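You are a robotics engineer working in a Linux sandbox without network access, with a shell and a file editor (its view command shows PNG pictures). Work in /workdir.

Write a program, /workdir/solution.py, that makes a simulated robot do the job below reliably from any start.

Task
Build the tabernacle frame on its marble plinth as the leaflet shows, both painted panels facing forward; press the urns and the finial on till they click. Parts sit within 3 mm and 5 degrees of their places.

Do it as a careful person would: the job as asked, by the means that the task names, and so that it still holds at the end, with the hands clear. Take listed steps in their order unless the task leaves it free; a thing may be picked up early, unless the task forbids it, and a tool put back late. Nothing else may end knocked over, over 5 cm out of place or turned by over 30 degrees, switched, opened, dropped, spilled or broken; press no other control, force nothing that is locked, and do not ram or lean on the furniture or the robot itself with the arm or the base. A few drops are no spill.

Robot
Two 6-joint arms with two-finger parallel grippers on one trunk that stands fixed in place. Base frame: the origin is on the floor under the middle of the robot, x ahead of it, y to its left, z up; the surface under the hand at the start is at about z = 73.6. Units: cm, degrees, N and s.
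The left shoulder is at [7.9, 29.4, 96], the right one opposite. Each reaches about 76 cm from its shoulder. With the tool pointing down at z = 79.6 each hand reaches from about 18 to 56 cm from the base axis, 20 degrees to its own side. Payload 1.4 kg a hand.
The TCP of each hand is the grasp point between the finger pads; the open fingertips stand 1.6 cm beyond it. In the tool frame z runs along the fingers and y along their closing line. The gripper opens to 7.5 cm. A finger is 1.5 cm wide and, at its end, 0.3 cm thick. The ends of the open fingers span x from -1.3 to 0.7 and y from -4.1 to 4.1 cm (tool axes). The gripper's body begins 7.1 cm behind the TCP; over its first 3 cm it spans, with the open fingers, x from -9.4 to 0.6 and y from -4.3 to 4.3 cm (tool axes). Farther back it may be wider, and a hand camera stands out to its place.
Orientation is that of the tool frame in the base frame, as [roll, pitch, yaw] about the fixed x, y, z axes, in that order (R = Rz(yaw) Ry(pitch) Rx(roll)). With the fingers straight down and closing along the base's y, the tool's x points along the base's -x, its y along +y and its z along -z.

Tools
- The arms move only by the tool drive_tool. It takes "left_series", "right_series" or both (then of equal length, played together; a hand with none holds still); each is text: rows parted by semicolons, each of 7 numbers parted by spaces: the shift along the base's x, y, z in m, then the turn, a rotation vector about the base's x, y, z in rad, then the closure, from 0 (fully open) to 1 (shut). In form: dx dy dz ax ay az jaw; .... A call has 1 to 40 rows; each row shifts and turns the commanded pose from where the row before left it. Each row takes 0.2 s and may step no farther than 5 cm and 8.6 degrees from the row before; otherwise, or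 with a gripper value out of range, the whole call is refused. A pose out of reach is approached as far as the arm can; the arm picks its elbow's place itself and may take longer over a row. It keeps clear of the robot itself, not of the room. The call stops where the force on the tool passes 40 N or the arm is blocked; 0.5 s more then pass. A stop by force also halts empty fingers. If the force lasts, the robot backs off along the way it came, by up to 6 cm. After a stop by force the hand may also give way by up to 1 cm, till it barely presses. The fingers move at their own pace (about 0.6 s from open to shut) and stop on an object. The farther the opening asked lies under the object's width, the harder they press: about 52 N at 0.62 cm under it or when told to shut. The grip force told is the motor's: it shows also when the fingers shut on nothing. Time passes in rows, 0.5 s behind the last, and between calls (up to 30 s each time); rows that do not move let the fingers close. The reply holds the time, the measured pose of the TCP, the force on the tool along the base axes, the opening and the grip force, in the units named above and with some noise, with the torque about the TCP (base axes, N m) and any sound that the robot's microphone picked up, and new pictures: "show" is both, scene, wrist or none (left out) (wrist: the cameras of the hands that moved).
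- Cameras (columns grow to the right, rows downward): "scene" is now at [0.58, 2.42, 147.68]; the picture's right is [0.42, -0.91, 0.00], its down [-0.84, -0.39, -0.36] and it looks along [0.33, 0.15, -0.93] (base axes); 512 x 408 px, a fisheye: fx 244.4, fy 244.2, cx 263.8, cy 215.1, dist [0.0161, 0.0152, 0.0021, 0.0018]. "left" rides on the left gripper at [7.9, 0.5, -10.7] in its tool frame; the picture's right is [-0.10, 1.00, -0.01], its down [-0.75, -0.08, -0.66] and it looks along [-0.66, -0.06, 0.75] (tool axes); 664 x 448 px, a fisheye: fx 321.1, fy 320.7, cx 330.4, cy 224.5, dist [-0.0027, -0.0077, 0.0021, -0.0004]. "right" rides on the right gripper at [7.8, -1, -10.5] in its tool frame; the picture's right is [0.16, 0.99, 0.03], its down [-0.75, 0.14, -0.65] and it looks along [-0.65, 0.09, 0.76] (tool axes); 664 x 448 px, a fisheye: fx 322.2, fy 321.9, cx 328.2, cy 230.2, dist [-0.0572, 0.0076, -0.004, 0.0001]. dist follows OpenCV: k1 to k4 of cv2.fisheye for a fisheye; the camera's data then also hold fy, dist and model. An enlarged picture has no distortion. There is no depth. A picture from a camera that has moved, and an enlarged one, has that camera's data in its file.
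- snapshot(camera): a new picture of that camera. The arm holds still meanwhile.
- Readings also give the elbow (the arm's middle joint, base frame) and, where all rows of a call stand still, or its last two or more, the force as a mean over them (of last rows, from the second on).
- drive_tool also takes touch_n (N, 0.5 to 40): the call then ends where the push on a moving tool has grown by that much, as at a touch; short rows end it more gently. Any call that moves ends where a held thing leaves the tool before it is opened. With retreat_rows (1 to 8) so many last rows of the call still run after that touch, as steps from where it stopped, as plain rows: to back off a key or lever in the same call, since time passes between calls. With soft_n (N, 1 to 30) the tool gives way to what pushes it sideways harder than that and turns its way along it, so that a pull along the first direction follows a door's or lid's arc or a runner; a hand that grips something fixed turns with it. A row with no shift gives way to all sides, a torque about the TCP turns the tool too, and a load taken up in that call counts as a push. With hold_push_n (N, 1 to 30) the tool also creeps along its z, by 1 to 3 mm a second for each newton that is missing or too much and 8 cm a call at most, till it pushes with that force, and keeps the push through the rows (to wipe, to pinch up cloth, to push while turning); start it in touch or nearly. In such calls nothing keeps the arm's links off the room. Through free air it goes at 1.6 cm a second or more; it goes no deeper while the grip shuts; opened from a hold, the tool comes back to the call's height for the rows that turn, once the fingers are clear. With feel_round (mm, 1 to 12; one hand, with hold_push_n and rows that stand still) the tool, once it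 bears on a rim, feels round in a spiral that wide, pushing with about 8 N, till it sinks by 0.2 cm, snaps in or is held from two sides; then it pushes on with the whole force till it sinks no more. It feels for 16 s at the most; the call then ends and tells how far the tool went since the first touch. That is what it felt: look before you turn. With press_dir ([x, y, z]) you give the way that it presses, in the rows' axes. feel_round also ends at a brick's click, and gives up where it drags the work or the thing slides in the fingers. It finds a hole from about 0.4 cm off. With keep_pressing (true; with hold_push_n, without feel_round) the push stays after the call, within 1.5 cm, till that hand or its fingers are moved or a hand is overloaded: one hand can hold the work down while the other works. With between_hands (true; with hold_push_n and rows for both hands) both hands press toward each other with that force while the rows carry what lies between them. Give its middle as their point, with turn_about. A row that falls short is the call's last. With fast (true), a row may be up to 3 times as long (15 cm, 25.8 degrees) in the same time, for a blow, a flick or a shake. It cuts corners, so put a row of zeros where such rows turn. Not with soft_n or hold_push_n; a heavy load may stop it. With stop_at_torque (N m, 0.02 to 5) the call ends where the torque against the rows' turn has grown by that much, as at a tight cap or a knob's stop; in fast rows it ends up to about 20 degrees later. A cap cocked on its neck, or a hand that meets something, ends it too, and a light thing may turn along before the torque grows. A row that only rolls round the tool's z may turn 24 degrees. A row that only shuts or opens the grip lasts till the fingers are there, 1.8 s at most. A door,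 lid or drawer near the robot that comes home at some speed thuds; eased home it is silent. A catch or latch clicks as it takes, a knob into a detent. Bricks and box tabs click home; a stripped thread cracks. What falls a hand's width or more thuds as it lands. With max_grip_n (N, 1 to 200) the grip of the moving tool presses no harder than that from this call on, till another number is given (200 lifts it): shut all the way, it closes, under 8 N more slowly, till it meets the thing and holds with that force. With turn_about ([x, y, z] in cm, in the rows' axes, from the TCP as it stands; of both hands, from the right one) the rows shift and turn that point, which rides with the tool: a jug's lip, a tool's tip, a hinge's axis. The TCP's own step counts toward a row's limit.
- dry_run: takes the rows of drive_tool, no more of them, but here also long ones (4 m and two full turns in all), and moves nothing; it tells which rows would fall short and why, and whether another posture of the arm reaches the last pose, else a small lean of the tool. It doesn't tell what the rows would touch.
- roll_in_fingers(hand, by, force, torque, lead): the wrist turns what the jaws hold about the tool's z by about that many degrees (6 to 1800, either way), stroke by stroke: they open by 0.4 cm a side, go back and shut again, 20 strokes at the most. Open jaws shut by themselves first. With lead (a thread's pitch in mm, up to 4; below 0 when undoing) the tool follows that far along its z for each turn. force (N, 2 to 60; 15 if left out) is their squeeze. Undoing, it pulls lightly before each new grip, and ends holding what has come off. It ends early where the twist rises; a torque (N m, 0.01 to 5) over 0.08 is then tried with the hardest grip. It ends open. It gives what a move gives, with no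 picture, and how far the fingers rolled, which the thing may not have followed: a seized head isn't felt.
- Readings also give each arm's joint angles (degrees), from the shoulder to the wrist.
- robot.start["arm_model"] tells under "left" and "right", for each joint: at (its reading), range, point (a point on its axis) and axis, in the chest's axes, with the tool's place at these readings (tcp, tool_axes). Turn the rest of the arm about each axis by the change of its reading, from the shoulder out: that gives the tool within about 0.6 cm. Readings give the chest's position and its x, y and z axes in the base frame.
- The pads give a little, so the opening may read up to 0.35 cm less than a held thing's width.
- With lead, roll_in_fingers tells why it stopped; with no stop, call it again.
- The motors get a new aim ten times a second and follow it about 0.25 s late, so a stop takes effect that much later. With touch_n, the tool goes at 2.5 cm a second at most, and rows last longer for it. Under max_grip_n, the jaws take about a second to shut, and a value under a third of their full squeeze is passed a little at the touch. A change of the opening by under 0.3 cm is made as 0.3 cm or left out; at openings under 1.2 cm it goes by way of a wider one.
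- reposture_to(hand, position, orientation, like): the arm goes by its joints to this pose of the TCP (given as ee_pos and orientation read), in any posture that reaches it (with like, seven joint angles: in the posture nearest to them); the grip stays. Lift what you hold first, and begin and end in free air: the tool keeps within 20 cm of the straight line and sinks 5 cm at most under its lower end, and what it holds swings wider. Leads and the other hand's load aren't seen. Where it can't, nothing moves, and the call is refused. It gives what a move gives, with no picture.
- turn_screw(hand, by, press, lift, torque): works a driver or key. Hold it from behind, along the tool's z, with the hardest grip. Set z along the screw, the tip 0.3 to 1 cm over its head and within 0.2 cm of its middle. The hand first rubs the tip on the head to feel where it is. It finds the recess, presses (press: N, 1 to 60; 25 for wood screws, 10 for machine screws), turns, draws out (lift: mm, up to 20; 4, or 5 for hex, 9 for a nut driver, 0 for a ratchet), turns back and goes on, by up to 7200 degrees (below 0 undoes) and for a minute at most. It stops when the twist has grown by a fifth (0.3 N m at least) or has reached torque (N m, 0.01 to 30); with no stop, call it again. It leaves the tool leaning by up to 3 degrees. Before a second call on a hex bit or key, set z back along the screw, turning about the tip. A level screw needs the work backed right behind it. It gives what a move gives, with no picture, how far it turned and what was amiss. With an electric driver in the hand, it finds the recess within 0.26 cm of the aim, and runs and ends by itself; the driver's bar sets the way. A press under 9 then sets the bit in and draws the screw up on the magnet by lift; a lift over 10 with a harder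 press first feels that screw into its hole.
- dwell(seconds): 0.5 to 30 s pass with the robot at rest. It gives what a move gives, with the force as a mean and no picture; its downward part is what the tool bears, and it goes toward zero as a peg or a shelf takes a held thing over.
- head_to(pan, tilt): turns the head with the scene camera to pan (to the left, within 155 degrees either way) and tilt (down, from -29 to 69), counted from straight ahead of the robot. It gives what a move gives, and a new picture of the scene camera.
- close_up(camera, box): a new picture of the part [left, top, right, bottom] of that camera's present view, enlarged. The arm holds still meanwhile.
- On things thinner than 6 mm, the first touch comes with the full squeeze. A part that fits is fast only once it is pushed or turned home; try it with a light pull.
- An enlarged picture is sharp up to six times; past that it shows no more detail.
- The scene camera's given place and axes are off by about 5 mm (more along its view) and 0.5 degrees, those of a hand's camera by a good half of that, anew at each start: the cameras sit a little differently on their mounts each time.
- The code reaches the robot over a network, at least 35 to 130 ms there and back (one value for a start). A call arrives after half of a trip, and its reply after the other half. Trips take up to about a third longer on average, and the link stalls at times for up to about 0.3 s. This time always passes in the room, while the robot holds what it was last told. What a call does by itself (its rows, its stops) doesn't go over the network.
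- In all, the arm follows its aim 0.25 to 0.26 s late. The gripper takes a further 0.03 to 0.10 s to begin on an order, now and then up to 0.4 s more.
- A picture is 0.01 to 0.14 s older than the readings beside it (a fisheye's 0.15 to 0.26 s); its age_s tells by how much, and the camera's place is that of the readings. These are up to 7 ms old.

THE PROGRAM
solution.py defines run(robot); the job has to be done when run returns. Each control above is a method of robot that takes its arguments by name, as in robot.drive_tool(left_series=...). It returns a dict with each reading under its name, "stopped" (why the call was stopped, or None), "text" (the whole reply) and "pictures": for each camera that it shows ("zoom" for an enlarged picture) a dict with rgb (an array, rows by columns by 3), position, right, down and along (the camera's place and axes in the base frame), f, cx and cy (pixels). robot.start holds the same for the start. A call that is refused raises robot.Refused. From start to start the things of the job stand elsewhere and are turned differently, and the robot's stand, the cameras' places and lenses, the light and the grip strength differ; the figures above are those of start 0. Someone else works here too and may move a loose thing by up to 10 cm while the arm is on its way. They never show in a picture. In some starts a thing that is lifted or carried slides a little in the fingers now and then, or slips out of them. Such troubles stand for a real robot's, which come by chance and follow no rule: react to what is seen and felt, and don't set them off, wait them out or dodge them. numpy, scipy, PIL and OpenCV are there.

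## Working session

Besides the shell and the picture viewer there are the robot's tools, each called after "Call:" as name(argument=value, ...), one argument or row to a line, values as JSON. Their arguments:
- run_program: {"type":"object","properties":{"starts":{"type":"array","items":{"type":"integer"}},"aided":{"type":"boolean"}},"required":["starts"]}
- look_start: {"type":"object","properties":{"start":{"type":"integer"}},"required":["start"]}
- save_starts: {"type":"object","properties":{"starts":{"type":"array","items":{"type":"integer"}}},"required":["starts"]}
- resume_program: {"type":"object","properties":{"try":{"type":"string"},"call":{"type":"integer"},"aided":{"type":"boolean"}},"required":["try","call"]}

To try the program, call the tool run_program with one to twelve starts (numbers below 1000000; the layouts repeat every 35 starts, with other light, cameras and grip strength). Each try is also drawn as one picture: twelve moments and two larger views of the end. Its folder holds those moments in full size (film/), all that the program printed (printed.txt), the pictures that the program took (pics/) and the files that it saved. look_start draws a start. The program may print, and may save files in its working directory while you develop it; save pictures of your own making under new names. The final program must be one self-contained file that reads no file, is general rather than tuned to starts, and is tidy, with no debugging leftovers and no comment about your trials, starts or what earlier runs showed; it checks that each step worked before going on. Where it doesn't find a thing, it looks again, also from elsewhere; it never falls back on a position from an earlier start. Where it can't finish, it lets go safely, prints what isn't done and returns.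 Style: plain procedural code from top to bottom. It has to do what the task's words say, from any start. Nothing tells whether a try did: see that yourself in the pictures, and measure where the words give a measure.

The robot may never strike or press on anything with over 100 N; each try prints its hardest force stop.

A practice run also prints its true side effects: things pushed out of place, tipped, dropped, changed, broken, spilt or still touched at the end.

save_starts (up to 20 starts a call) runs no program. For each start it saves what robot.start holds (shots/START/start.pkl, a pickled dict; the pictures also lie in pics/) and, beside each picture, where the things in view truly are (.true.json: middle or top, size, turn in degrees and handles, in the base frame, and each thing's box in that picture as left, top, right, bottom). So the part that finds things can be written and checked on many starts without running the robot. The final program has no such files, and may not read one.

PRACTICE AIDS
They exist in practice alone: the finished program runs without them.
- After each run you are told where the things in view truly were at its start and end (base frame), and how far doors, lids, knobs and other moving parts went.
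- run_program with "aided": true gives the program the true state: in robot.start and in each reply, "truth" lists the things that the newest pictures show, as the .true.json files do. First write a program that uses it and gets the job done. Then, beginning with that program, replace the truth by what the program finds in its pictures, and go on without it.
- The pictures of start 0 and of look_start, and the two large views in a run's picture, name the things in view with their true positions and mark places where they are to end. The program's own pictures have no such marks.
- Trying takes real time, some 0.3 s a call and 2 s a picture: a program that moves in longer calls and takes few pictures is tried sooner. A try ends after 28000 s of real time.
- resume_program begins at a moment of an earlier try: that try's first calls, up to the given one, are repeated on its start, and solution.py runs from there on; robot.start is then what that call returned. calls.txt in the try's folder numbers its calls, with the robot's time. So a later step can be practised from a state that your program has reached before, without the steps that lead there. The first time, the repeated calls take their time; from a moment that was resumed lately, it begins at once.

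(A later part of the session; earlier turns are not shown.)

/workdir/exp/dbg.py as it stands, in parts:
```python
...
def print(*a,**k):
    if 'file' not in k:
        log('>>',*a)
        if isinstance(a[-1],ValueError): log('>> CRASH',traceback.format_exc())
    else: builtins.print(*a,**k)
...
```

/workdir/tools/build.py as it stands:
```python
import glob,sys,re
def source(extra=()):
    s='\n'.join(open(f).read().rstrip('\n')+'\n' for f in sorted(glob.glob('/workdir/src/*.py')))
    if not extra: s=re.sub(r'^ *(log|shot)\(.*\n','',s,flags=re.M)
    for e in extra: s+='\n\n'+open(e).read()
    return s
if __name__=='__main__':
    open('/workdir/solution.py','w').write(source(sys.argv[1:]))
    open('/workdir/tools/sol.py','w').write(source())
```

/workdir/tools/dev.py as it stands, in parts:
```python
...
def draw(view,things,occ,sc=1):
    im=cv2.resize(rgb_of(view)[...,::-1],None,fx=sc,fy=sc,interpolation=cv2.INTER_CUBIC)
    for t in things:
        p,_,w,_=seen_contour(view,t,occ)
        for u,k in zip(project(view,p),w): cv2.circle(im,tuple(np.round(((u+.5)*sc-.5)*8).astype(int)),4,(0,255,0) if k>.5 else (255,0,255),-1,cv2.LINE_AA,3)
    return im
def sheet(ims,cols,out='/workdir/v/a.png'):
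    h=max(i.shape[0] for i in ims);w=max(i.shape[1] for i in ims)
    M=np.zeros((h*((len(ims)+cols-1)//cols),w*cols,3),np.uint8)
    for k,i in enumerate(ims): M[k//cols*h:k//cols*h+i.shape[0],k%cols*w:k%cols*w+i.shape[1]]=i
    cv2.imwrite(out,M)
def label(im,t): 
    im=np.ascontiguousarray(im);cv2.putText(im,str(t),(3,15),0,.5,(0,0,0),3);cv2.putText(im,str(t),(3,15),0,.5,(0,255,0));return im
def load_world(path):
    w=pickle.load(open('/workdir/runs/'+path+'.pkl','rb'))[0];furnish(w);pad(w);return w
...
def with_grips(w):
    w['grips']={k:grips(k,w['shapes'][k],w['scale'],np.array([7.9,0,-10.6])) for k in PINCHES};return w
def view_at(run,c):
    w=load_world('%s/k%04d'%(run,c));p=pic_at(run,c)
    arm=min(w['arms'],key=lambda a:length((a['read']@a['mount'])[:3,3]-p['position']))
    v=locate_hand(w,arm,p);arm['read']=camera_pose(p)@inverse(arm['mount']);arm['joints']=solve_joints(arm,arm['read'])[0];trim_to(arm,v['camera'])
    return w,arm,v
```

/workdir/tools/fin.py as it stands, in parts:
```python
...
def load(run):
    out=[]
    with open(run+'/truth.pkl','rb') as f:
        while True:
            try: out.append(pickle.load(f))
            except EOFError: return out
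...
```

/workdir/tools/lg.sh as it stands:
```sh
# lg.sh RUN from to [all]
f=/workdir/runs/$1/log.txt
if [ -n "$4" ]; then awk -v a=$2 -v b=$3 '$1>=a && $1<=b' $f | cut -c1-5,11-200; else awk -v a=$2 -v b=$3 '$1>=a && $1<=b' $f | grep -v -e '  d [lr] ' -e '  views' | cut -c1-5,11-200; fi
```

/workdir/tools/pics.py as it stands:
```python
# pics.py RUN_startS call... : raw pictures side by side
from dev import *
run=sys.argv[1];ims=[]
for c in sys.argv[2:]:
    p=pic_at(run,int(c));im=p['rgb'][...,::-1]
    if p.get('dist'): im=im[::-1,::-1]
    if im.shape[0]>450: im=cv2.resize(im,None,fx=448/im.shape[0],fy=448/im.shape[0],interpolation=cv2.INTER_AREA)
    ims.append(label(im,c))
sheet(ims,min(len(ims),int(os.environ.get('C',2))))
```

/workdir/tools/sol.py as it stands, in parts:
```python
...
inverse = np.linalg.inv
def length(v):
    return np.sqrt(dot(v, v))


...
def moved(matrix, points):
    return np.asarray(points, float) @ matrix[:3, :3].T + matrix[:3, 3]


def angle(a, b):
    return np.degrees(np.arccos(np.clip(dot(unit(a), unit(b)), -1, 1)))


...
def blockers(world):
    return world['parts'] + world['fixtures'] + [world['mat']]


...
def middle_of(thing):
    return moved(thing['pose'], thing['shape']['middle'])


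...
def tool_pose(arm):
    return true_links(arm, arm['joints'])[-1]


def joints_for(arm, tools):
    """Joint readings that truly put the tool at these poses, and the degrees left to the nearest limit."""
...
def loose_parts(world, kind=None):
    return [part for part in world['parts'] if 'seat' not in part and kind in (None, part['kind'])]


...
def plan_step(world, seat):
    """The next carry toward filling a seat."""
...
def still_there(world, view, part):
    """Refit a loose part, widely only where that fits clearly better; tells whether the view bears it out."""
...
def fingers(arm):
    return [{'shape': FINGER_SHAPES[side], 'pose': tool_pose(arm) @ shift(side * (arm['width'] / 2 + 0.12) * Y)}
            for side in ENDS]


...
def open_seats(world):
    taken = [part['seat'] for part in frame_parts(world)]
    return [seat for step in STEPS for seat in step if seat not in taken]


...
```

Call:
run_program(
  starts=[185,196,187,188,166,138,137],
  aided=true,
)

```text
start 185: the program ran to its end; ended at 2527 s after 1176 calls; force stops 0; side effects: none; picture: runs/056_start185/film.png
truly, at the start (base frame, cm): marble plinth middle [47.0, 19.6, 77.1], turned -103.0 degrees; blue pedestal middle [38.2, 18.9, 78.0], turned 9.0 degrees; column base middle [53.2, -28.0, 76.8], turned 39.0 degrees; red column middle [45.9, -10.8, 81.3], turned 46.0 degrees; column capital middle [53.2, -21.5, 76.3], turned 57.0 degrees; blue pedestal middle [35.3, -2.5, 78.0], turned -113.0 degrees; column base middle [62.7, -14.1, 76.8], turned -120.0 degrees; red column middle [45.7, -15.7, 81.3], turned -58.0 degrees; column capital middle [51.3, -0.9, 76.3], turned -10.0 degrees; blue apron panel middle [56.8, 17.3, 77.3], turned 87.0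 degrees; gilt sill middle [31.0, 23.7, 76.1], turned 91.0 degrees; landscape panel middle [56.7, -15.6, 81.9], turned 152.0 degrees; blue frieze middle [38.8, 55.3, 77.6], turned -73.0 degrees; gilt cornice middle [52.0, 51.6, 76.4], turned 108.0 degrees; gilt pediment middle [63.7, 50.9, 77.7], turned 23.0 degrees; gilt urn middle [34.6, 9.8, 76.7], turned -136.0 degrees
truly, at the end (base frame, cm): marble plinth middle [47.0, 19.6, 77.1], turned -103.0 degrees; column base middle [48.7, 26.7, 82.8], turned 152.0 degrees; red column middle [45.4, 12.6, 88.8], turned 77.0 degrees; column capital middle [48.7, 26.7, 92.9], turned 77.0 degrees; column base middle [45.4, 12.6, 82.8], turned -60.0 degrees; red column middle [48.7, 26.7, 88.8], turned 19.0 degrees; column capital middle [45.4, 12.6, 92.9], turned 73.0 degrees; gilt sill middle [47.1, 19.7, 81.0], turned -103.0 degrees; landscape panel middle [47.1, 19.7, 87.2], turned -103.0 degrees; blue frieze middle [38.8, 55.3, 77.6], turned -73.0 degrees; gilt cornice middle [52.0, 51.6, 76.4], turned 108.0 degrees; gilt pediment middle [63.7, 50.9, 77.7], turned 23.0 degrees; gilt urn middle [34.6, 9.8, 76.7], turned -136.0 degrees; gilt urn middle [42.6, -25.3, 76.7], turned 143.0 degrees; red finial middle [33.2, -26.1, 76.6], turned 36.0 degrees

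start 196: the program ran to its end; ended at 1897 s after 1015 calls; force stops 0; side effects: none; picture: runs/056_start196/film.png
truly, at the start (base frame, cm): marble plinth middle [39.3, 4.0, 76.4], turned -107.0 degrees; blue pedestal middle [36.2, -9.5, 77.3], turned 172.0 degrees; column base middle [51.7, 9.8, 76.1], turned -101.0 degrees; red column middle [49.7, -24.0, 80.4], turned 50.0 degrees; column capital middle [31.9, -30.0, 75.7], turned -127.0 degrees; blue pedestal middle [30.2, -13.8, 77.3], turned -119.0 degrees; column base middle [66.2, -30.3, 76.1], turned 53.0 degrees; red column middle [50.1, -30.4, 80.4], turned 169.0 degrees; column capital middle [55.2, -35.0, 75.7], turned -51.0 degrees; blue apron panel middle [55.6, 3.8, 76.6], turned 93.0 degrees; gilt sill middle [28.2, 36.6, 75.5], turned 89.0 degrees; landscape panel middle [57.3, -28.8, 81.0], turned -180.0 degrees; blue frieze middle [33.9, 18.3, 76.8], turned 174.0 degrees; gilt cornice middle [47.4, 29.4, 75.8], turned 93.0 degrees; gilt pediment middle [54.8, 40.6, 77.0], turned -117.0 degrees; gilt urn middle [58.0, -38.4, 76.0], turned 130.0 degrees
truly, at the end (base frame, cm): marble plinth middle [39.3, 4.0, 76.4], turned -107.0 degrees; column base middle [41.4, 10.6, 81.8], turned -120.0 degrees; red column middle [37.2, -2.7, 87.6], turned -15.0 degrees; column base middle [37.2, -2.7, 81.8], turned 77.0 degrees; red column middle [41.4, 10.5, 87.6], turned 176.0 degrees; gilt sill middle [39.3, 4.0, 80.1], turned -107.0 degrees; landscape panel middle [39.3, 3.9, 86.0], turned -107.0 degrees; blue frieze middle [39.3, 3.9, 94.0], turned 72.0 degrees; gilt cornice middle [39.3, 3.9, 95.0], turned 72.0 degrees; gilt pediment middle [39.2, 3.9, 97.2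], turned 72.0 degrees; gilt urn middle [41.6, 11.2, 96.7], turned 102.0 degrees; gilt urn middle [37.0, -3.4, 96.7], turned -92.0 degrees; red finial middle [39.2, 3.9, 99.8], turned -140.0 degrees

start 187: the program ran to its end; ended at 1675 s after 685 calls; force stops 0; side effects: none; picture: runs/056_start187/film.png
truly, at the start (base frame, cm): marble plinth middle [43.3, -8.3, 76.1], turned -103.0 degrees; blue pedestal middle [50.8, -22.2, 76.9], turned -120.0 degrees; column base middle [47.5, -29.1, 75.7], turned 31.0 degrees; red column middle [45.5, -35.8, 80.0], turned -24.0 degrees; column capital middle [33.7, -45.8, 75.3], turned 149.0 degrees; blue pedestal middle [21.7, -34.0, 76.4], turned -91.0 degrees; column base middle [55.4, -37.7, 75.7], turned -161.0 degrees; red column middle [44.8, -39.5, 80.0], turned 51.0 degrees; column capital middle [45.1, -48.5, 75.3], turned -2.0 degrees; blue apron panel middle [54.7, -10.3, 76.2], turned 83.0 degrees; gilt sill middle [30.6, -0.9, 75.1], turned -97.0 degrees; landscape panel middle [51.6, -42.1, 80.7], turned 4.0 degrees; blue frieze middle [41.5, 19.0, 76.5], turned 68.0 degrees; gilt cornice middle [50.8, 18.2, 75.4], turned 78.0 degrees; gilt pediment middle [35.2, 24.2, 76.7], turned -121.0 degrees; gilt urn middle [31.5, -25.6, 75.6], turned 169.0 degrees
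truly, at the end (base frame, cm): marble plinth middle [43.3, -8.3, 76.1], turned -103.0 degrees; blue pedestal middle [45.0, -1.6, 78.8], turned -14.0 degrees; column base middle [45.0, -1.6, 81.5], turned -58.0 degrees; red column middle [41.7, -15.1, 87.2], turned 30.0 degrees; column capital middle [33.7, -45.8, 75.3], turned 149.0 degrees; blue pedestal middle [41.7, -15.1, 78.8], turned 76.0 degrees; column base middle [41.7, -15.1, 81.5], turned 26.0 degrees; red column middle [45.0, -1.6, 87.3], turned 94.0 degrees; column capital middle [44.5, -48.4, 75.3], turned -8.0 degrees; gilt sill middle [43.3, -8.4, 79.8], turned -104.0 degrees; landscape panel middle [51.1, -47.9, 76.7], turned -7.0 degrees; blue frieze middle [41.5, 19.0, 76.5], turned 68.0 degrees; gilt cornice middle [50.8, 18.2, 75.4], turned 78.0 degrees; gilt pediment middle [35.2, 24.2, 76.7], turned -121.0 degrees; gilt urn middle [31.5, -25.6, 75.6], turned 169.0 degrees; red finial middle [36.4, 0.1, 75.5], turned 66.0 degrees

start 188: the program ran to its end; ended at 617 s after 367 calls; force stops 0; side effects: none; picture: runs/056_start188/film.png
truly, at the start (base frame, cm): marble plinth middle [43.1, 8.9, 77.1], turned 2.0 degrees; blue pedestal middle [35.9, -8.9, 77.9], turned -98.0 degrees; column base middle [71.3, -15.6, 76.7], turned 70.0 degrees; red column middle [55.8, -16.4, 81.1], turned 102.0 degrees; column capital middle [53.0, 20.1, 76.3], turned 13.0 degrees; blue pedestal middle [49.0, -40.1, 77.9], turned 68.0 degrees; column base middle [37.5, -4.1, 76.7], turned 10.0 degrees; red column middle [56.9, -25.0, 81.1], turned 118.0 degrees; column capital middle [49.0, -7.3, 76.3], turned -127.0 degrees; blue apron panel middle [60.8, 7.5, 77.2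], turned 94.0 degrees; gilt sill middle [50.8, 34.8, 76.1], turned -88.0 degrees; landscape panel middle [64.7, -21.8, 81.8], turned 1.0 degrees; blue frieze middle [42.9, 34.5, 77.5], turned 89.0 degrees; gilt cornice middle [35.4, 26.4, 76.4], turned -89.0 degrees; gilt pediment middle [62.3, 40.0, 77.7], turned 49.0 degrees; gilt urn middle [58.6, -2.9, 76.6], turned -45.0 degrees
truly, at the end (base frame, cm): marble plinth middle [43.1, 8.9, 77.1], turned 2.0 degrees; column base middle [72.4, -15.1, 76.7], turned 87.0 degrees; red column middle [55.8, -16.4, 81.1], turned 102.0 degrees; column capital middle [53.0, 20.1, 76.3], turned 13.0 degrees; blue pedestal middle [35.9, 8.6, 79.8], turned 92.0 degrees; column base middle [50.3, 9.1, 82.7], turned 21.0 degrees; red column middle [56.9, -25.0, 81.1], turned 118.0 degrees; column capital middle [49.0, -7.3, 76.3], turned -127.0 degrees; gilt sill middle [43.1, 8.9, 80.9], turned 2.0 degrees; landscape panel middle [40.2, -13.2, 81.8], turned 30.0 degrees; blue frieze middle [42.9, 34.5, 77.5], turned 89.0 degrees; gilt cornice middle [35.4, 26.4, 76.4], turned -89.0 degrees; gilt pediment middle [62.3, 40.0, 77.7], turned 49.0 degrees; gilt urn middle [58.6, -2.9, 76.6], turned -45.0 degrees; gilt urn middle [59.7, -28.0, 76.6], turned -122.0 degrees; red finial middle [44.3, -2.4, 76.5], turned -93.0 degrees

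start 166: the program ran to its end; ended at 1668 s after 848 calls; force stops 0; side effects: none; picture: runs/056_start166/film.png
truly, at the start (base frame, cm): marble plinth middle [46.1, 19.2, 76.8], turned -83.0 degrees; blue pedestal middle [38.9, 6.8, 77.6], turned -46.0 degrees; column base middle [26.5, -22.1, 76.4], turned -160.0 degrees; red column middle [47.5, -4.3, 80.8], turned 104.0 degrees; column capital middle [36.6, 18.4, 76.0], turned 173.0 degrees; blue pedestal middle [42.6, 3.0, 77.6], turned 46.0 degrees; red column middle [46.6, -10.5, 80.8], turned 39.0 degrees; column capital middle [41.1, -22.0, 76.0], turned 167.0 degrees; blue apron panel middle [57.8, 19.2, 76.9], turned 85.0 degrees; gilt sill middle [55.3, 45.7, 75.8], turned -96.0 degrees; landscape panel middle [55.5, -11.9, 81.4], turned 85.0 degrees; blue frieze middle [44.4, 46.1, 77.2], turned 82.0 degrees; gilt cornice middle [38.4, 51.9, 76.1], turned 87.0 degrees; gilt pediment middle [61.8, 47.8, 77.4], turned -110.0 degrees; gilt urn middle [51.5, -9.6, 76.4], turned 137.0 degrees; gilt urn middle [50.4, 6.1, 76.4], turned 103.0 degrees
truly, at the end (base frame, cm): marble plinth middle [46.1, 19.2, 76.8], turned -83.0 degrees; column base middle [45.3, 26.2, 82.3], turned -117.0 degrees; red column middle [45.3, 26.2, 88.1], turned 127.0 degrees; column base middle [46.9, 12.2, 82.3], turned 29.0 degrees; red column middle [46.9, 12.2, 88.1], turned 52.0 degrees; gilt sill middle [46.1, 19.2, 80.5], turned 97.0 degrees; landscape panel middle [46.1, 19.3, 86.5], turned -83.0 degrees; blue frieze middle [46.1, 19.1, 94.7], turned -83.0 degrees; gilt cornice middle [46.1, 19.2, 95.7], turned -83.0 degrees; gilt pediment middle [46.1, 19.2, 97.9], turned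 -83.0 degrees; gilt urn middle [47.0, 11.4, 97.5], turned -144.0 degrees; gilt urn middle [45.2, 26.9, 97.5], turned 97.0 degrees; red finial middle [46.1, 19.2, 100.6], turned -115.0 degrees

start 138: the program ran to its end; ended at 1988 s after 1067 calls; force stops 0; side effects: none; picture: runs/056_start138/film.png
truly, at the start (base frame, cm): marble plinth middle [52.9, 8.4, 76.5], turned -93.0 degrees; blue pedestal middle [36.4, -23.2, 77.4], turned 53.0 degrees; column base middle [37.6, 0.7, 76.1], turned 8.0 degrees; red column middle [49.6, -15.5, 80.6], turned 127.0 degrees; column capital middle [44.6, -39.7, 75.7], turned -130.0 degrees; blue pedestal middle [30.6, -14.9, 77.4], turned -42.0 degrees; column base middle [32.2, -3.5, 76.1], turned -112.0 degrees; red column middle [51.8, -25.4, 80.6], turned -116.0 degrees; column capital middle [35.5, 20.0, 75.7], turned 167.0 degrees; blue apron panel middle [59.3, 9.8, 76.7], turned 89.0 degrees; gilt sill middle [54.5, 42.8, 75.5], turned 67.0 degrees; landscape panel middle [60.4, -23.0, 81.3], turned -172.0 degrees; blue frieze middle [43.7, 37.5, 76.9], turned 79.0 degrees; gilt cornice middle [35.1, 40.4, 75.8], turned -87.0 degrees; gilt pediment middle [68.2, 40.8, 77.1], turned 107.0 degrees; gilt urn middle [58.4, -5.0, 76.1], turned 127.0 degrees
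truly, at the end (base frame, cm): marble plinth middle [52.9, 8.4, 76.5], turned -93.0 degrees; column base middle [53.4, 15.8, 82.2], turned -169.0 degrees; red column middle [52.5, 1.2, 88.2], turned 127.0 degrees; blue pedestal middle [53.4, 15.8, 79.3], turned -3.0 degrees; column base middle [52.5, 1.2, 82.2], turned -126.0 degrees; red column middle [53.4, 15.8, 88.2], turned -80.0 degrees; column capital middle [53.4, 15.8, 92.2], turned 177.0 degrees; gilt sill middle [53.0, 8.5, 80.4], turned -93.0 degrees; landscape panel middle [53.0, 8.5, 86.6], turned -93.0 degrees; blue frieze middle [53.0, 8.4, 95.0], turned 87.0 degrees; gilt cornice middle [53.0, 8.5, 96.0], turned 87.0 degrees; gilt pediment middle [52.9, 8.4, 98.3], turned 86.0 degrees; gilt urn middle [52.5, 0.4, 97.9], turned -123.0 degrees; gilt urn middle [53.5, 16.5, 97.9], turned 160.0 degrees; red finial middle [52.9, 8.4, 101.1], turned -139.0 degrees

start 137: the program ran to its end; ended at 1583 s after 847 calls; force stops 0; side effects: none; picture: runs/056_start137/film.png
truly, at the start (base frame, cm): marble plinth middle [46.8, -5.0, 76.5], turned -87.0 degrees; blue pedestal middle [34.3, -46.4, 77.4], turned 100.0 degrees; column base middle [37.4, -21.9, 76.2], turned 120.0 degrees; red column middle [45.7, -31.3, 80.5], turned 86.0 degrees; column capital middle [28.6, -29.9, 75.8], turned 98.0 degrees; blue pedestal middle [52.9, -42.7, 77.4], turned -44.0 degrees; column base middle [37.2, -1.8, 76.2], turned 160.0 degrees; red column middle [44.1, -38.3, 80.5], turned -140.0 degrees; column capital middle [54.9, -19.6, 75.8], turned 94.0 degrees; blue apron panel middle [54.3, -2.4, 76.7], turned 74.0 degrees; gilt sill middle [32.1, 7.8, 75.6], turned -99.0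 degrees; landscape panel middle [52.8, -36.7, 81.2], turned 156.0 degrees; blue frieze middle [37.5, 32.4, 76.9], turned -117.0 degrees; gilt cornice middle [50.6, 31.8, 75.9], turned -148.0 degrees; gilt pediment middle [61.2, 27.0, 77.1], turned -90.0 degrees; gilt urn middle [32.5, -8.1, 76.1], turned -124.0 degrees
truly, at the end (base frame, cm): marble plinth middle [46.8, -5.0, 76.5], turned -87.0 degrees; blue pedestal middle [46.5, 2.0, 79.2], turned -88.0 degrees; column base middle [47.2, -12.1, 82.0], turned -121.0 degrees; red column middle [46.5, 2.0, 87.8], turned 179.0 degrees; column base middle [46.5, 2.0, 82.0], turned -156.0 degrees; red column middle [47.2, -12.1, 87.8], turned 14.0 degrees; column capital middle [46.5, 2.0, 91.7], turned 93.0 degrees; gilt sill middle [46.9, -5.0, 80.3], turned -87.0 degrees; landscape panel middle [46.9, -5.1, 86.2], turned -87.0 degrees; blue frieze middle [46.8, -5.1, 94.3], turned 92.0 degrees; gilt cornice middle [46.8, -5.1, 95.3], turned 92.0 degrees; gilt pediment middle [46.9, -5.1, 97.5], turned -88.0 degrees; gilt urn middle [46.5, 2.7, 97.1], turned 78.0 degrees; gilt urn middle [47.2, -12.9, 97.1], turned -162.0 degrees; red finial middle [46.9, -5.1, 100.2], turned -149.0 degrees
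```

```bash
cd /workdir; for s in 185 187 188; do echo "--- $s"; grep -E "DROP|>>| == |dump press" runs/056_start$s/log.txt | cut -c1-150 | awk '{k=$3$4$5$6$7$8$9; if(seen[k]++<2) print}' | tail -n +5 | head -42; done
```

```text
--- 185
 304  649s == pedestal 8 left True w3.7 tilt 0 0
 335  713s == sill 7 left True w5.1 tilt 0 0
 375  791s == base 17 right False w3.0 tilt 0 0
 389  810s DROP base [-2.71 -0.13  1.09] [([50.3, -28.3, 76.8], 39.0, 0, [75.6, 78.0]), ([62.7, -14.1, 76.8], -120.0, 0, [75.6, 78.0])]
 389  810s >> Setback: practice drop of the base
 404  829s == base 17 right False w3.0 tilt 5 5
 428  878s == base 10 left True w3.0 tilt 5 5
 455  930s == base 34 right True w0.8 tilt 35 35
 467  950s >> Setback: the right arm was stopped in row 2 (right hand): the held thing left the tool; the commanded pose is now the measured one
 483  977s == landscape 8 right False w1.0 tilt 30 30
 505 1016s == base 12 right True w3.0 tilt 35 35
 534 1082s == column 9 left True w1.9 tilt 30 30
 549 1103s DROP column [-0.93  0.93  0.88] [([48.6, 26.7, 82.8], 152.0, 0, [81.6, 84.0]), ([44.8, -9.8, 81.3], 45.0, 1, [75.5, 87.0]), ([53.2, -21.5, 
 549 1103s >> Setback: practice drop of the column
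 559 1125s >> Setback: the left hand is held up
 568 1147s >> Setback: the left hand is held up
 584 1177s >> Setback: the column did not stay where it was put
 614 1247s == column 9 left True w1.9 tilt 40 40
 642 1300s == column 21 left False w2.0 tilt 4 4
 664 1346s == column 11 left True w1.9 tilt 36 55
 702 1425s == landscape 8 left True w1.0 tilt 10 10
 732 1506s == capital 20 right False w2.9 tilt 10 10
 747 1525s DROP capital [-0.46 -0.09  0.31] [([52.7, -21.5, 76.3], 57.0, 0, [75.6, 77.1]), ([51.6, 0.7, 76.9], -17.0, 72, [75.3, 78.6])]
 747 1525s >> Setback: practice drop of the capital
 779 1587s == capital 19 left True w2.9 tilt 30 60
 781 1592s >> Setback: a part is not where it was
 812 1655s == capital 23 right False w2.9 tilt 40 40
 833 1697s == capital 12 left True w2.9 tilt 20 20
 862 1748s >> Setback: the capital is not in sight
 892 1802s >> Setback: the capital is not in sight
1007 2028s == capital 17 right True w2.9 tilt 35 55
1048 2129s >> Setback: the capital does not sit on its seat
1057 2135s == capital 11 right True w2.9 tilt 45 45
1070 2162s >> Setback: the grip on the capital no longer suits its seat
1084 2188s >> Setback: the capital did not stay where it was put
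1095 2201s == capital 12 left True w2.9 tilt 20 20
1125 2256s >> Setback: the capital does not sit on its seat
1134 2263s == capital 17 left True w2.9 tilt 21 20
1173 2330s == capital 23 right True w2.9 tilt 54 55
1175 2336s >> Setback: a part is not where it was
1176 2340s >> Not done: the capital is not in place; the frieze is not in place; the cornice is not in place; the pediment is not in place; the finial
--- 187
 156  345s == pedestal 9 right True w3.5 tilt 20 20
 181  394s == sill 9 right True w4.8 tilt 10 10
 213  447s == base 10 right True w2.8 tilt 10 10
 229  466s DROP base [-1.07 -0.01  1.02] [([46.6, -29.2, 75.7], 31.0, 0, [74.6, 76.9]), ([55.4, -37.7, 75.7], -161.0, 0, [74.6, 76.9])]
 229  466s >> Setback: practice drop of the base
 244  483s == base 11 right True w2.8 tilt 5 5
 271  532s == base 20 right True w0.7 tilt 10 10
 303  596s == column 8 right True w1.8 tilt 15 15
 318  619s DROP column [-0.23  0.04  0.83] [([45.0, -1.6, 81.5], -58.0, 0, [80.3, 82.7]), ([50.8, -39.5, 75.5], 70.0, 91, [74.0, 77.0]), ([33.7, -45.8
 318  619s >> Setback: practice drop of the column
 348  694s == column 7 right True w1.8 tilt 15 15
 376  748s == column 23 right False w1.9 tilt 14 14
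 398  785s == column 11 right True w1.8 tilt 36 55
 423  835s >> Setback: the landscape is not in sight
 448  894s >> Setback: the landscape is not in sight
 477  961s >> Setback: the painted side of the landscape is not clear
 507 1031s >> Setback: the painted side of the landscape is not clear
 534 1104s >> Setback: no hand can bring the landscape to its seat
 685 1456s >> Not done: the landscape is not in place; the capital is not in place; the capital is not in place; the frieze is not in place; the corni
--- 188
 139  314s == sill 7 left True w5.0 tilt 0 0
 173  372s == base 10 left True w2.9 tilt 10 10
 188  391s DROP base [-0.03  0.04  0.31] [([71.3, -15.6, 76.7], 70.0, 0, [75.5, 77.9]), ([37.5, -4.0, 76.7], 10.0, 0, [75.5, 77.9])]
 188  391s >> Setback: practice drop of the base
 203  407s == base 10 left True w2.9 tilt 10 10
 238  470s == landscape 9 right False w1.0 tilt 40 40
 261  510s == base 47 right True w0.8 tilt 46 45
 271  526s >> Setback: the fingers missed the base
 286  548s >> Setback: no hand can bring the base to its seat
 295  563s >> Setback: no hand can bring the base to its seat
 367  678s >> Not done: the base is not in place; the column is not in place; the column is not in place; the landscape is not in place; the capital i
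```

```bash
cd /workdir/tools; bash lg.sh 056_start188 260 272 all | cut -c1-150; bash lg.sh 056_start185 455 468 all | cut -c1-150; python pegstat.py 56; python pics.py 056_start188 266; grep -c . ../runs/056_start188/log.txt; for s in 196 166 138 137; do echo "--- $s"; grep -E "DROP|>>" ../runs/056_start$s/log.txt | grep -v "practice" | cut -c1-110 | sed 's/\[(.*//' ; done
```

```text
 260        d r F 12 [-1.96 -1.15  3.96] miss [ 0.05  0.07 -0.09] 0.4 [ 2.  2. -1.] [ 25.  -4. 132.  10.  87.  -1.] 
 261    look right [ 25.  -4. 132.  10.  87.  -1.] m0.81 d0.10 a0.08
 261  dump base
 261  == base 47 right True w0.8 tilt 46 45
 262        d r F 38 [29.68 -4.21 -8.81] miss [ 0.07 -0.33  0.43] 0.7 [-4. -1.  0.] [  7.  60.  59.  19.  66. -38.] 
 263    look right [  7.  60.  59.  19.  66. -38.] m0.77 d0.07 a0.26
 264        d r F 4 [-0.15  0.37 -0.48] miss [0.04 0.12 0.  ] 0.3 [-3. -0.  0.] [  7.  61.  58.  19.  65. -38.] 
 265        d r F 8 [ 2.21  1.86 -2.81] miss [-0.07  0.01 -0.09] 0.3 [-9. -1.  0.] [  9.  71.  44.  22.  67. -37.] 
 266    look right [  9.  71.  44.  22.  67. -37.] m0.78 d0.06 a0.18
 267        d r F 3 [0. 0. 0.] miss [ 0.04 -0.02 -0.03] 0.0 [-7. -1.  1.] [  9.  71.  44.  22.  67. -37.] 
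 268        d r F 4 [ 0.29  0.25 -0.46] miss [ 0.09 -0.07  0.32] 0.5 [-10.  -2.   1.] [  9.  73.  41.  23.  66. -37.] 
 269        d r F 4 [-0.09  0.07 -0.32] miss [0.04 0.05 0.01] 0.4 [6. 0. 1.] [  9.  73.  42.  22.  66. -36.] 
 270        d r F 3 [0. 0. 0.] miss [0.12 0.13 0.09] 0.5 [2. 0. 1.] [  9.  73.  42.  21.  67. -36.] 
 271        d r F 3 [0. 0. 0.] miss [0. 0. 0.] 0.0 [5. 0. 1.] [  9.  73.  42.  21.  67. -36.] 
 271  >> Setback: the fingers missed the base
 272        d r F 4 [-0.  0.  0.] miss [0. 0. 0.] 0.0 [5. 0. 1.] [  9.  73.  42.  21.  67. -36.] 
 455        d l F 34 [-21.26  -2.85  48.52] miss [0.18 0.08 0.18] 0.4 [0. 2. 2.] [ 14. -34.  74.  50.  88.  -0.] 
 455  == base 34 right True w0.8 tilt 35 35
 457        d r F 60 [ 32.97  11.33 -53.27] miss [-0.24 -0.02  0.28] 0.7 [-4. -3. -0.] [  31.   70.   42.   61.  125. -111.] 
 458    look right [  31.   70.   42.   61.  125. -111.] m0.93 d0.20 a0.28
 459        d r F 4 [ 0.38 -0.19 -0.25] miss [-0.03  0.03  0.12] 0.4 [-4. -2.  0.] [  31.   72.   39.   62.  126. -111.] 
 460        d r F 8 [ 1.66 -1.68 -3.51] miss [-0.05  0.03  0.01] 0.7 [-6. -3.  1.] [  29.   79.   33.   61.  126. -113.] 
 461    look right [  29.   79.   33.   60.  126. -113.] m0.64 d0.41 a0.72
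 462        d r F 3 [0. 0. 0.] miss [0.11 0.02 0.  ] 0.4 [-2. -1.  1.] [  29.   78.   34.   60.  126. -113.] 
 463        d r F 5 [-0.1  -0.63 -0.87] miss [0.17 0.39 0.35] 0.9 [-1.  1.  0.] [  28.   77.   38.   56.  126. -114.] 
 464        d r F 4 [-0.17 -0.39 -0.35] miss [0.25 0.03 0.38] 0.3 [-6. -3.  2.] [  28.   78.   37.   57.  126. -114.] 
 465        d r F 4 [-0.25 -0.03 -0.38] miss [0.26 0.07 0.28] 0.7 [6. 5. 1.] [  28.   77.   38.   56.  126. -114.] 
 466        d r F 3 [0. 0. 0.] miss [ 0.07 -0.01  0.07] 0.3 [3. 3. 2.] [  28.   77.   38.   56.  126. -114.] 
 467     ! stopped in row 2 (right hand): the held thing left the tool; the commanded pose is now the measured one ['stopped in row 2 (right hand): th
 467        d r F 3 [0. 0. 0.] miss [-0.3  -0.23 -0.59] 0.8 [1. 2. 2.] [  28.   77.   40.   55.  126. -114.] 
 467  >> Setback: the right arm was stopped in row 2 (right hand): the held thing left the tool; the commanded pose is now the measured one
 468        d r F 4 [0. 0. 0.] miss [-0.01 -0.   -0.02] 0.0 [-1. -1. -0.] [  28.   77.   40.   55.  126. -114.] 
056 138 cornice 30 [-0.18 -0.01  0.3 ] [0.19 0.05 0.03] h -0.05 fwd 0.05 w0.68
056 138 pediment 40 [ 0.18  0.08 -0.01] [ 0.01 -0.01  0.05]  Setback: the fingers missed the pediment
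056 138 pediment 55 [0.04 0.17 0.14] [ 0.05  0.03 -0.04] 
056 138 pediment 50 [-0.01  0.11  0.15] [ 0.   -0.01 -0.02] h -0.04 fwd 0.21 w0.61
056 166 pediment 40 [-0.19  0.22 -0.04] [0.05 0.05 0.01] h -0.09 fwd -0.01 w0.64
056 185 base 35 [-0.05  0.03  0.01] [0.11 0.02 0.  ] 
056 187 base 10 [0.14 0.02 0.36] [-0.03 -0.02 -0.04] h -0.08 fwd -0.54 w0.59
056 188 base 46 [-0.07  0.01 -0.09] [ 0.04 -0.02 -0.03]  Setback: the fingers missed the base
056 196 base 37 [0.24 0.03 0.28] [-0.18  0.04 -0.08]  Setback: the fingers missed the base
056 196 base 37 [ 0.19  0.32 -0.04] [ 0.05 -0.06 -0.03]  Setback: the fingers missed the base
369
--- 196
 201  408s DROP base [-0.7   0.3   0.64] 
 311  615s DROP column [-2.11 -0.31  1.33] 
 320  641s >> Setback: the right hand is held up
 337  674s >> Setback: the column did not stay where it was put
 377  741s >> Setback: the fingers missed the base
 411  795s >> Setback: the base did not stay where it was put
 453  868s >> Setback: the fingers missed the base
 604 1178s DROP capital [-2.42  0.    0.08] 
 720 1403s >> Setback: the left arm was stopped in row 12 (left hand): the held thing left the tool; the comma
 778 1509s DROP pediment [-2.76 -0.61  0.27] 
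 844 1627s DROP finial [-1.25 -0.36  0.92] []
1015 2078s >> The frame is built.
--- 166
 199  445s DROP base [-0.2   0.51  0.71] 
 247  539s >> Setback: the right arm cannot reach that far
 323  680s DROP column [-1.26  1.05  0.37] 
 331  697s >> Setback: the left arm was held up
 341  720s >> Setback: the left hand is held up
 470  958s DROP capital [-2.51  0.97  0.48] 
 618 1268s DROP pediment [-0.25 -0.08  1.47] 
 676 1370s DROP finial [-1.66  0.24  0.46] []
 848 1890s >> The frame is built.
--- 138
 218  453s DROP base [-1.74  2.26  0.4 ] 
 308  622s DROP column [-0.78  0.82  0.82] 
 314  634s >> Setback: the left arm was held up
 323  653s >> Setback: the left hand is held up
 332  668s >> Setback: the left hand is held up
 340  685s >> Setback: the left hand is held up
 355  711s >> Setback: the column did not stay where it was put
 573 1181s DROP capital [-0.18  0.06  1.42] 
 603 1227s >> Setback: the left arm cannot reach that far
 773 1582s >> Setback: the fingers missed the pediment
 807 1624s DROP pediment [-2.35 -0.36  0.04] 
 868 1721s DROP finial [-0.75  0.23  1.16] []
1067 2237s >> The frame is built.
--- 137
 134  280s DROP finial [-1.97  1.01  0.55] []
 291  576s DROP base [-0.74  0.77  1.27] 
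 375  711s DROP column [-0.75  0.17  1.  ] 
 376  713s >> Setback: the right arm was stopped in row 4 (right hand): the held thing left the tool; the comm
 510  973s DROP capital [-1.17  0.2   0.36] 
 663 1264s DROP pediment [-1.83  0.08  1.39] 
 847 1763s >> The frame is built.
```

```bash
cd /workdir/tools; cat > tt.py <<'E'
# tt.py RUN name a b : truth changes per call (aided runs)
import sys,pickle
run,name,a,b=sys.argv[1:5];f=open('/workdir/runs/%s/truth.pkl'%run,'rb');last=None
while 1:
    try: c,n,t=pickle.load(f)
    except EOFError: break
    if int(a)<=c<=int(b):
        cur=[(x['centre'],x['yaw'],x['tilt']) for x in t if name in x['name']]
        if cur!=last: print(c,n,[x for x in cur if not last or x not in last])
        last=cur
E
python tt.py 056_start188 "column base" 261 275; python tt.py 056_start185 "column base" 456 472; python tt.py 056_start138 pediment 760 806; bash lg.sh 056_start138 764 773 all | cut -c1-130; cat > t.py <<'E'
from dev import *
for run,c,kind in (('056_start188',261,'base'),('056_start185',454,'base'),('056_start138',762,'pediment')):
    c=max(x for x in (int(f[-8:-4]) for f in glob.glob('/workdir/runs/%s/w*.pkl'%run)) if x<=c+1)
    w=with_grips(load_world('%s/w%04d'%(run,c)))
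    seat=[s for s in open_seats(w) if s[0]==kind][0]
    mv=plan_step(w,seat);p=mv['part']
    A=inverse(p['pose'])@mv['tool']
    print(run,mv['cost'],'slant',np.degrees(np.arcsin(A[2,1])),'tip',moved(A,1.6*Z),'off',moved(A,1.6*Z)[:2]@A[:2,1],'slope',angle(mv['grip'][:3,2],-Z),joints_for(mv['arm'],mv['tool']))
E
python t.py; python - <<'E'
import sys;sys.argv=['x']
from dev import *
ims=[]
for run,c in (('056_start188',266),('056_start185',461),('056_start138',768)):
    try:
        w,arm,v=view_at(run,c)
    except Exception as e: print(run,e);continue
    p=min(loose_parts(w),key=lambda p:length(middle_of(p)-tool_pose(arm)[:3,3]));b=p['pose'].copy();still_there(w,v,p);print((p['pose']-b)[:3,3])
    ims.append(label(draw(v,[p]+fingers(arm),blockers(w),2)[::-1,::-1][330:780,440:880],run))
sheet(ims,3)
E
```

```text
261 snapshot [([71.3, -15.6, 76.7], 70.0, 0), ([50.3, 9.1, 82.7], 21.0, 0)]
268 drive_tool [([71.6, -15.6, 76.7], 69.0, 0)]
269 drive_tool [([71.7, -15.6, 76.7], 69.0, 0)]
270 drive_tool [([72.4, -15.1, 76.7], 87.0, 0)]
456 drive_tool [([48.6, 26.7, 82.8], 152.0, 0), ([62.7, -14.1, 76.8], -120.0, 0)]
463 drive_tool [([62.7, -14.3, 76.8], -121.0, 0)]
464 drive_tool [([62.7, -14.6, 76.8], -121.0, 0)]
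465 drive_tool [([62.7, -14.7, 76.8], -121.0, 0)]
466 drive_tool [([62.7, -14.8, 76.8], -119.0, 1)]
467 drive_tool [([64.3, -15.3, 76.8], -72.0, 0)]
470 drive_tool [([64.4, -15.3, 76.8], -72.0, 0)]
471 drive_tool [([64.4, -15.4, 76.8], -72.0, 0)]
760 drive_tool [([68.2, 40.8, 77.1], 107.0, 0)]
764 snapshot [([69.3, 41.0, 77.1], 104.0, 0)]
765 drive_tool [([75.3, 41.7, 77.1], 64.0, 0)]
797 drive_tool [([75.3, 41.6, 77.1], 64.0, 0)]
799 drive_tool [([73.8, 41.4, 77.4], 64.0, 4)]
800 drive_tool [([75.4, 41.6, 81.4], 64.0, 0)]
801 drive_tool [([75.1, 41.6, 80.1], 64.0, 0)]
805 drive_tool [([72.8, 41.1, 80.1], 64.0, 0)]
806 drive_tool [([72.7, 41.1, 77.1], 64.0, 0)]
 764    look left [-8. 54. 64. 23. 96.  7.] m0.90 d0.13 a0.12
 765        d l F 5 [-0.03  0.35 -0.99] miss [-0.13 -0.06 -0.16] 0.1 [-5. -1.  0.] [-8. 55. 64. 23. 96.  7.] 
 766        d l F 8 [ 2.65  0.84 -2.94] miss [ 0.18  0.08 -0.01] 0.3 [-12.  -2.   0.] [-9. 66. 49. 26. 96.  6.] 
 767    look left [-9. 66. 49. 26. 96.  6.] m0.55 d0.00 a0.00
 768        d l F 3 [0. 0. 0.] miss [ 0.01 -0.01  0.05] 0.1 [-6. -1.  0.] [-9. 66. 49. 26. 96.  6.] 
 769        d l F 4 [ 0.12 -0.13 -0.62] miss [-0.01  0.05  0.18] 0.3 [-1. -0.  1.] [-9. 66. 49. 25. 96.  6.] 
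 770        d l F 4 [ 0.01 -0.05 -0.18] miss [-0.09  0.04 -0.32] 0.4 [-9. -1.  0.] [-9. 67. 49. 26. 96.  6.] 
 771        d l F 4 [ 0.09 -0.04  0.32] miss [ 0.01  0.02 -0.13] 0.3 [ 3.  0. -0.] [-9. 67. 48. 26. 96.  6.] 
 772        d l F 3 [0. 0. 0.] miss [ 0.   -0.01  0.  ] 0.1 [1. 0. 0.] [-9. 67. 48. 26. 96.  6.] 
 773        d l F 3 [0. 0. 0.] miss [0. 0. 0.] 0.0 [0. 0. 0.] [-9. 67. 48. 26. 96.  6.] 
 773  >> Setback: the fingers missed the pediment
056_start188 47.457474974420094 slant -11.0 tip [-0.03  0.3   2.03] off 0.17352728092809167 slope 45.000000000000014 (array([  8.66,  73.5 ,  40.42,  23.18,  66.83, -36.43]), array(12.68))
056_start185 34.23681408786091 slant 5.5 tip [ 0.11 -0.21  2.11] off 0.12504126290514206 slope 34.99999999999998 (array([  28.41,   77.83,   35.36,   58.47,  125.04, -113.52]), array(4.48))
056_start138 21.999508308698182 slant 2.8034077305487154e-21 tip [-0.   -0.22  4.04] off -3.863372546404464e-15 slope 40.00000000000001 (array([-8.45, 66.87, 48.06, 26.23, 95.89,  6.11]), array(26.31))
[ 0.02  0.03 -0.  ]
[-0.06 -0.1   0.  ]
056_start138 [Errno 2] No such file or directory: '/workdir/runs/056_start138/k0768.pkl'
```

View /workdir/v/a.png

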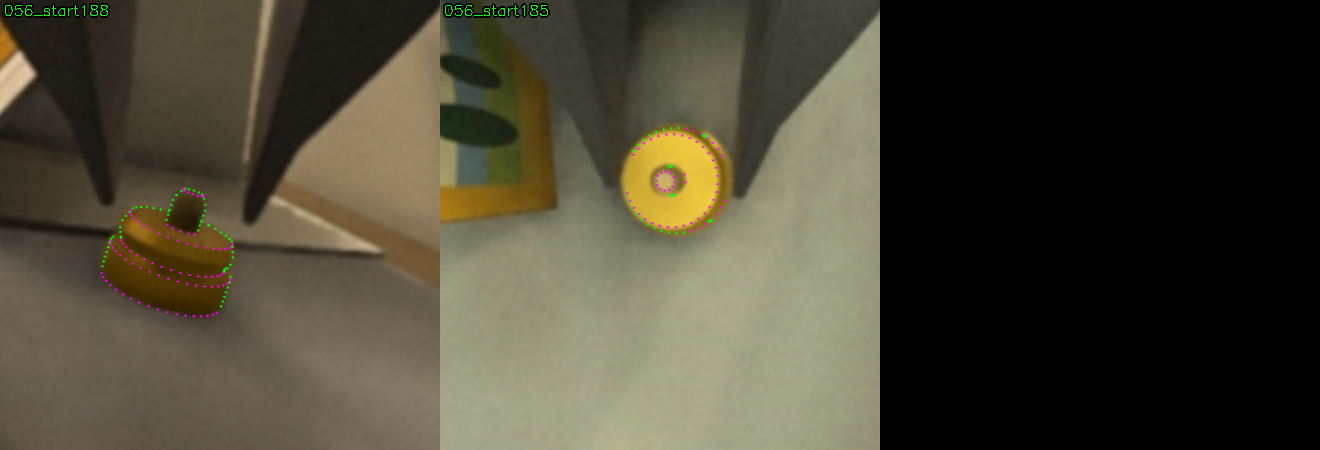

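```bash
cd /workdir/tools; python tt.py 056_start196 "column base" 305 520 | cut -c1-120 | head -50; grep -E "DROP|>>| == " ../runs/056_start196/log.txt | sed -n 8,26p | cut -c1-100; bash lg.sh 056_start196 368 377 all | cut -c1-130;  python pics.py 056_start196 371 447
```

```text
305 drive_tool [([31.4, 14.8, 76.0], -111.0, 140), ([37.2, -2.6, 81.8], 77.0, 0)]
354 drive_tool [([30.9, 15.2, 76.0], -137.0, 140)]
356 drive_tool [([30.9, 15.2, 78.8], -137.0, 140)]
360 drive_tool [([33.1, 28.5, 80.0], 155.0, 91)]
363 drive_tool [([32.5, 28.6, 76.9], 148.0, 90)]
364 drive_tool [([32.5, 28.6, 76.4], 149.0, 90)]
365 drive_tool [([32.6, 28.6, 76.4], 149.0, 90)]
366 drive_tool [([32.5, 28.6, 76.4], 150.0, 90)]
374 drive_tool [([32.7, 28.5, 76.4], 156.0, 90)]
375 drive_tool [([33.1, 28.8, 76.4], 160.0, 89)]
376 drive_tool [([32.5, 31.3, 76.0], 141.0, 140)]
398 drive_tool [([32.4, 31.4, 76.0], 141.0, 139)]
399 drive_tool [([32.2, 31.5, 79.3], 141.0, 139)]
402 drive_tool [([32.0, 10.0, 80.0], 150.0, 88)]
404 drive_tool [([32.3, 9.7, 77.1], 150.0, 88)]
405 drive_tool [([31.9, 9.8, 76.8], 149.0, 88)]
406 drive_tool [([31.8, 9.8, 76.4], 149.0, 88)]
408 drive_tool [([31.0, 8.8, 76.0], 142.0, 139)]
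428 drive_tool [([31.0, 8.9, 76.0], 141.0, 139)]
429 drive_tool [([31.0, 9.1, 79.0], 141.0, 139)]
432 drive_tool [([26.4, 24.8, 83.8], -113.0, 108)]
433 drive_tool [([32.7, 28.5, 80.2], 0.0, 91)]
436 drive_tool [([32.8, 28.6, 77.1], 0.0, 91)]
437 drive_tool [([32.8, 28.6, 76.4], 0.0, 91)]
439 drive_tool [([32.9, 28.6, 76.4], 0.0, 91)]
440 drive_tool [([32.6, 28.6, 76.4], 0.0, 90)]
441 drive_tool [([32.5, 28.6, 76.4], 0.0, 90)]
449 drive_tool [([32.4, 25.9, 76.1], 0.0, 0)]
474 drive_tool [([32.4, 26.0, 76.1], -1.0, 0)]
475 drive_tool [([32.2, 26.0, 79.2], -1.0, 0)]
479 drive_tool [([41.6, 10.8, 85.9], -117.0, 0)]
481 drive_tool [([41.4, 10.4, 83.6], -118.0, 0)]
483 drive_tool [([41.4, 10.5, 82.9], -118.0, 0)]
485 drive_tool [([41.4, 10.6, 81.8], -118.0, 0)]
516 drive_tool [([41.5, 10.6, 82.0], -120.0, 5)]
517 drive_tool [([41.5, 10.5, 81.9], -120.0, 3), ([37.2, -2.7, 81.9], 77.0, 0)]
518 drive_tool [([41.4, 10.6, 81.9], -120.0, 2), ([37.2, -2.6, 81.8], 77.0, 0)]
519 drive_tool [([41.4, 10.6, 81.8], -120.0, 0)]
 201  408s >> Setback: practice drop of the base
 216  424s == base 10 left True w2.8 tilt 10 10
 218  431s == base 11 left True w2.8 tilt 15 15
 248  488s == landscape 8 right False w0.9 tilt 20 20
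 272  533s == base 35 right False w2.8 tilt 31 31
 274  545s == base 12 right True w2.8 tilt 35 35
 297  593s == column 8 right True w1.8 tilt 25 25
 311  615s DROP column [-2.11 -0.31  1.33] [([31.4, 14.8, 76.0], -111.0, 140, [73.8, 78.2]), ([47.3,
 311  615s >> Setback: practice drop of the column
 320  641s >> Setback: the right hand is held up
 337  674s >> Setback: the column did not stay where it was put
 348  693s == base 40 left False w2.8 tilt 33 33
 369  730s == base 19 left True w0.7 tilt 37 55
 377  741s >> Setback: the fingers missed the base
 392  762s == base 27 left False w2.8 tilt 24 23
 411  795s >> Setback: the base did not stay where it was put
 421  810s == base 26 left False w2.8 tilt 39 8
 443  856s == base 18 left True w0.7 tilt 37 55
 453  868s >> Setback: the fingers missed the base
 368        d l F 12 [0.94 1.58 4.17] miss [-0.17 -0.25 -0.38] 0.7 [-1. -1. -2.] [-20.  43. 101.  62.  70.  41.] 
 369    look left [-20.  43. 100.  63.  70.  41.] m0.90 d0.13 a0.13
 369  dump base
 369  == base 19 left True w0.7 tilt 37 55
 370        d l F 32 [-3.53 -6.43 -0.09] miss [0.09 0.17 0.19] 0.7 [ 2. -1.  0.] [ 26.   6. 142.  28. 126.  89.] 
 371    look left [ 26.   6. 142.  28. 126.  89.] m0.92 d0.06 a0.19
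 372        d l F 8 [ 1.21  1.96 -3.37] miss [0.24 0.03 0.28] 0.8 [-1. -1.  2.] [ 21.  13. 146.  12. 127.  82.] 
 373    look left [ 21.  13. 146.  13. 127.  83.] m0.93 d0.11 a0.04
 374        d l F 3 [0. 0. 0.] miss [-0.18  0.04 -0.08] 0.2 [-1. -0.  1.] [ 21.  13. 146.  12. 127.  82.] 
 375        d l F 4 [ 0.21  0.51 -0.51] miss [ 0.01 -0.09  0.06] 0.3 [-1. -1.  2.] [ 19.  14. 146.  11. 126.  81.] 
 376        d l F 3 [0. 0. 0.] miss [-0.12  0.13 -0.18] 0.7 [-1. -1. -0.] [ 19.  14. 146.  11. 126.  80.] 
 377        d l F 3 [0. 0. 0.] miss [0. 0. 0.] 0.0 [-1. -0.  0.] [ 19.  14. 146.  11. 126.  80.] 
 377  >> Setback: the fingers missed the base
```

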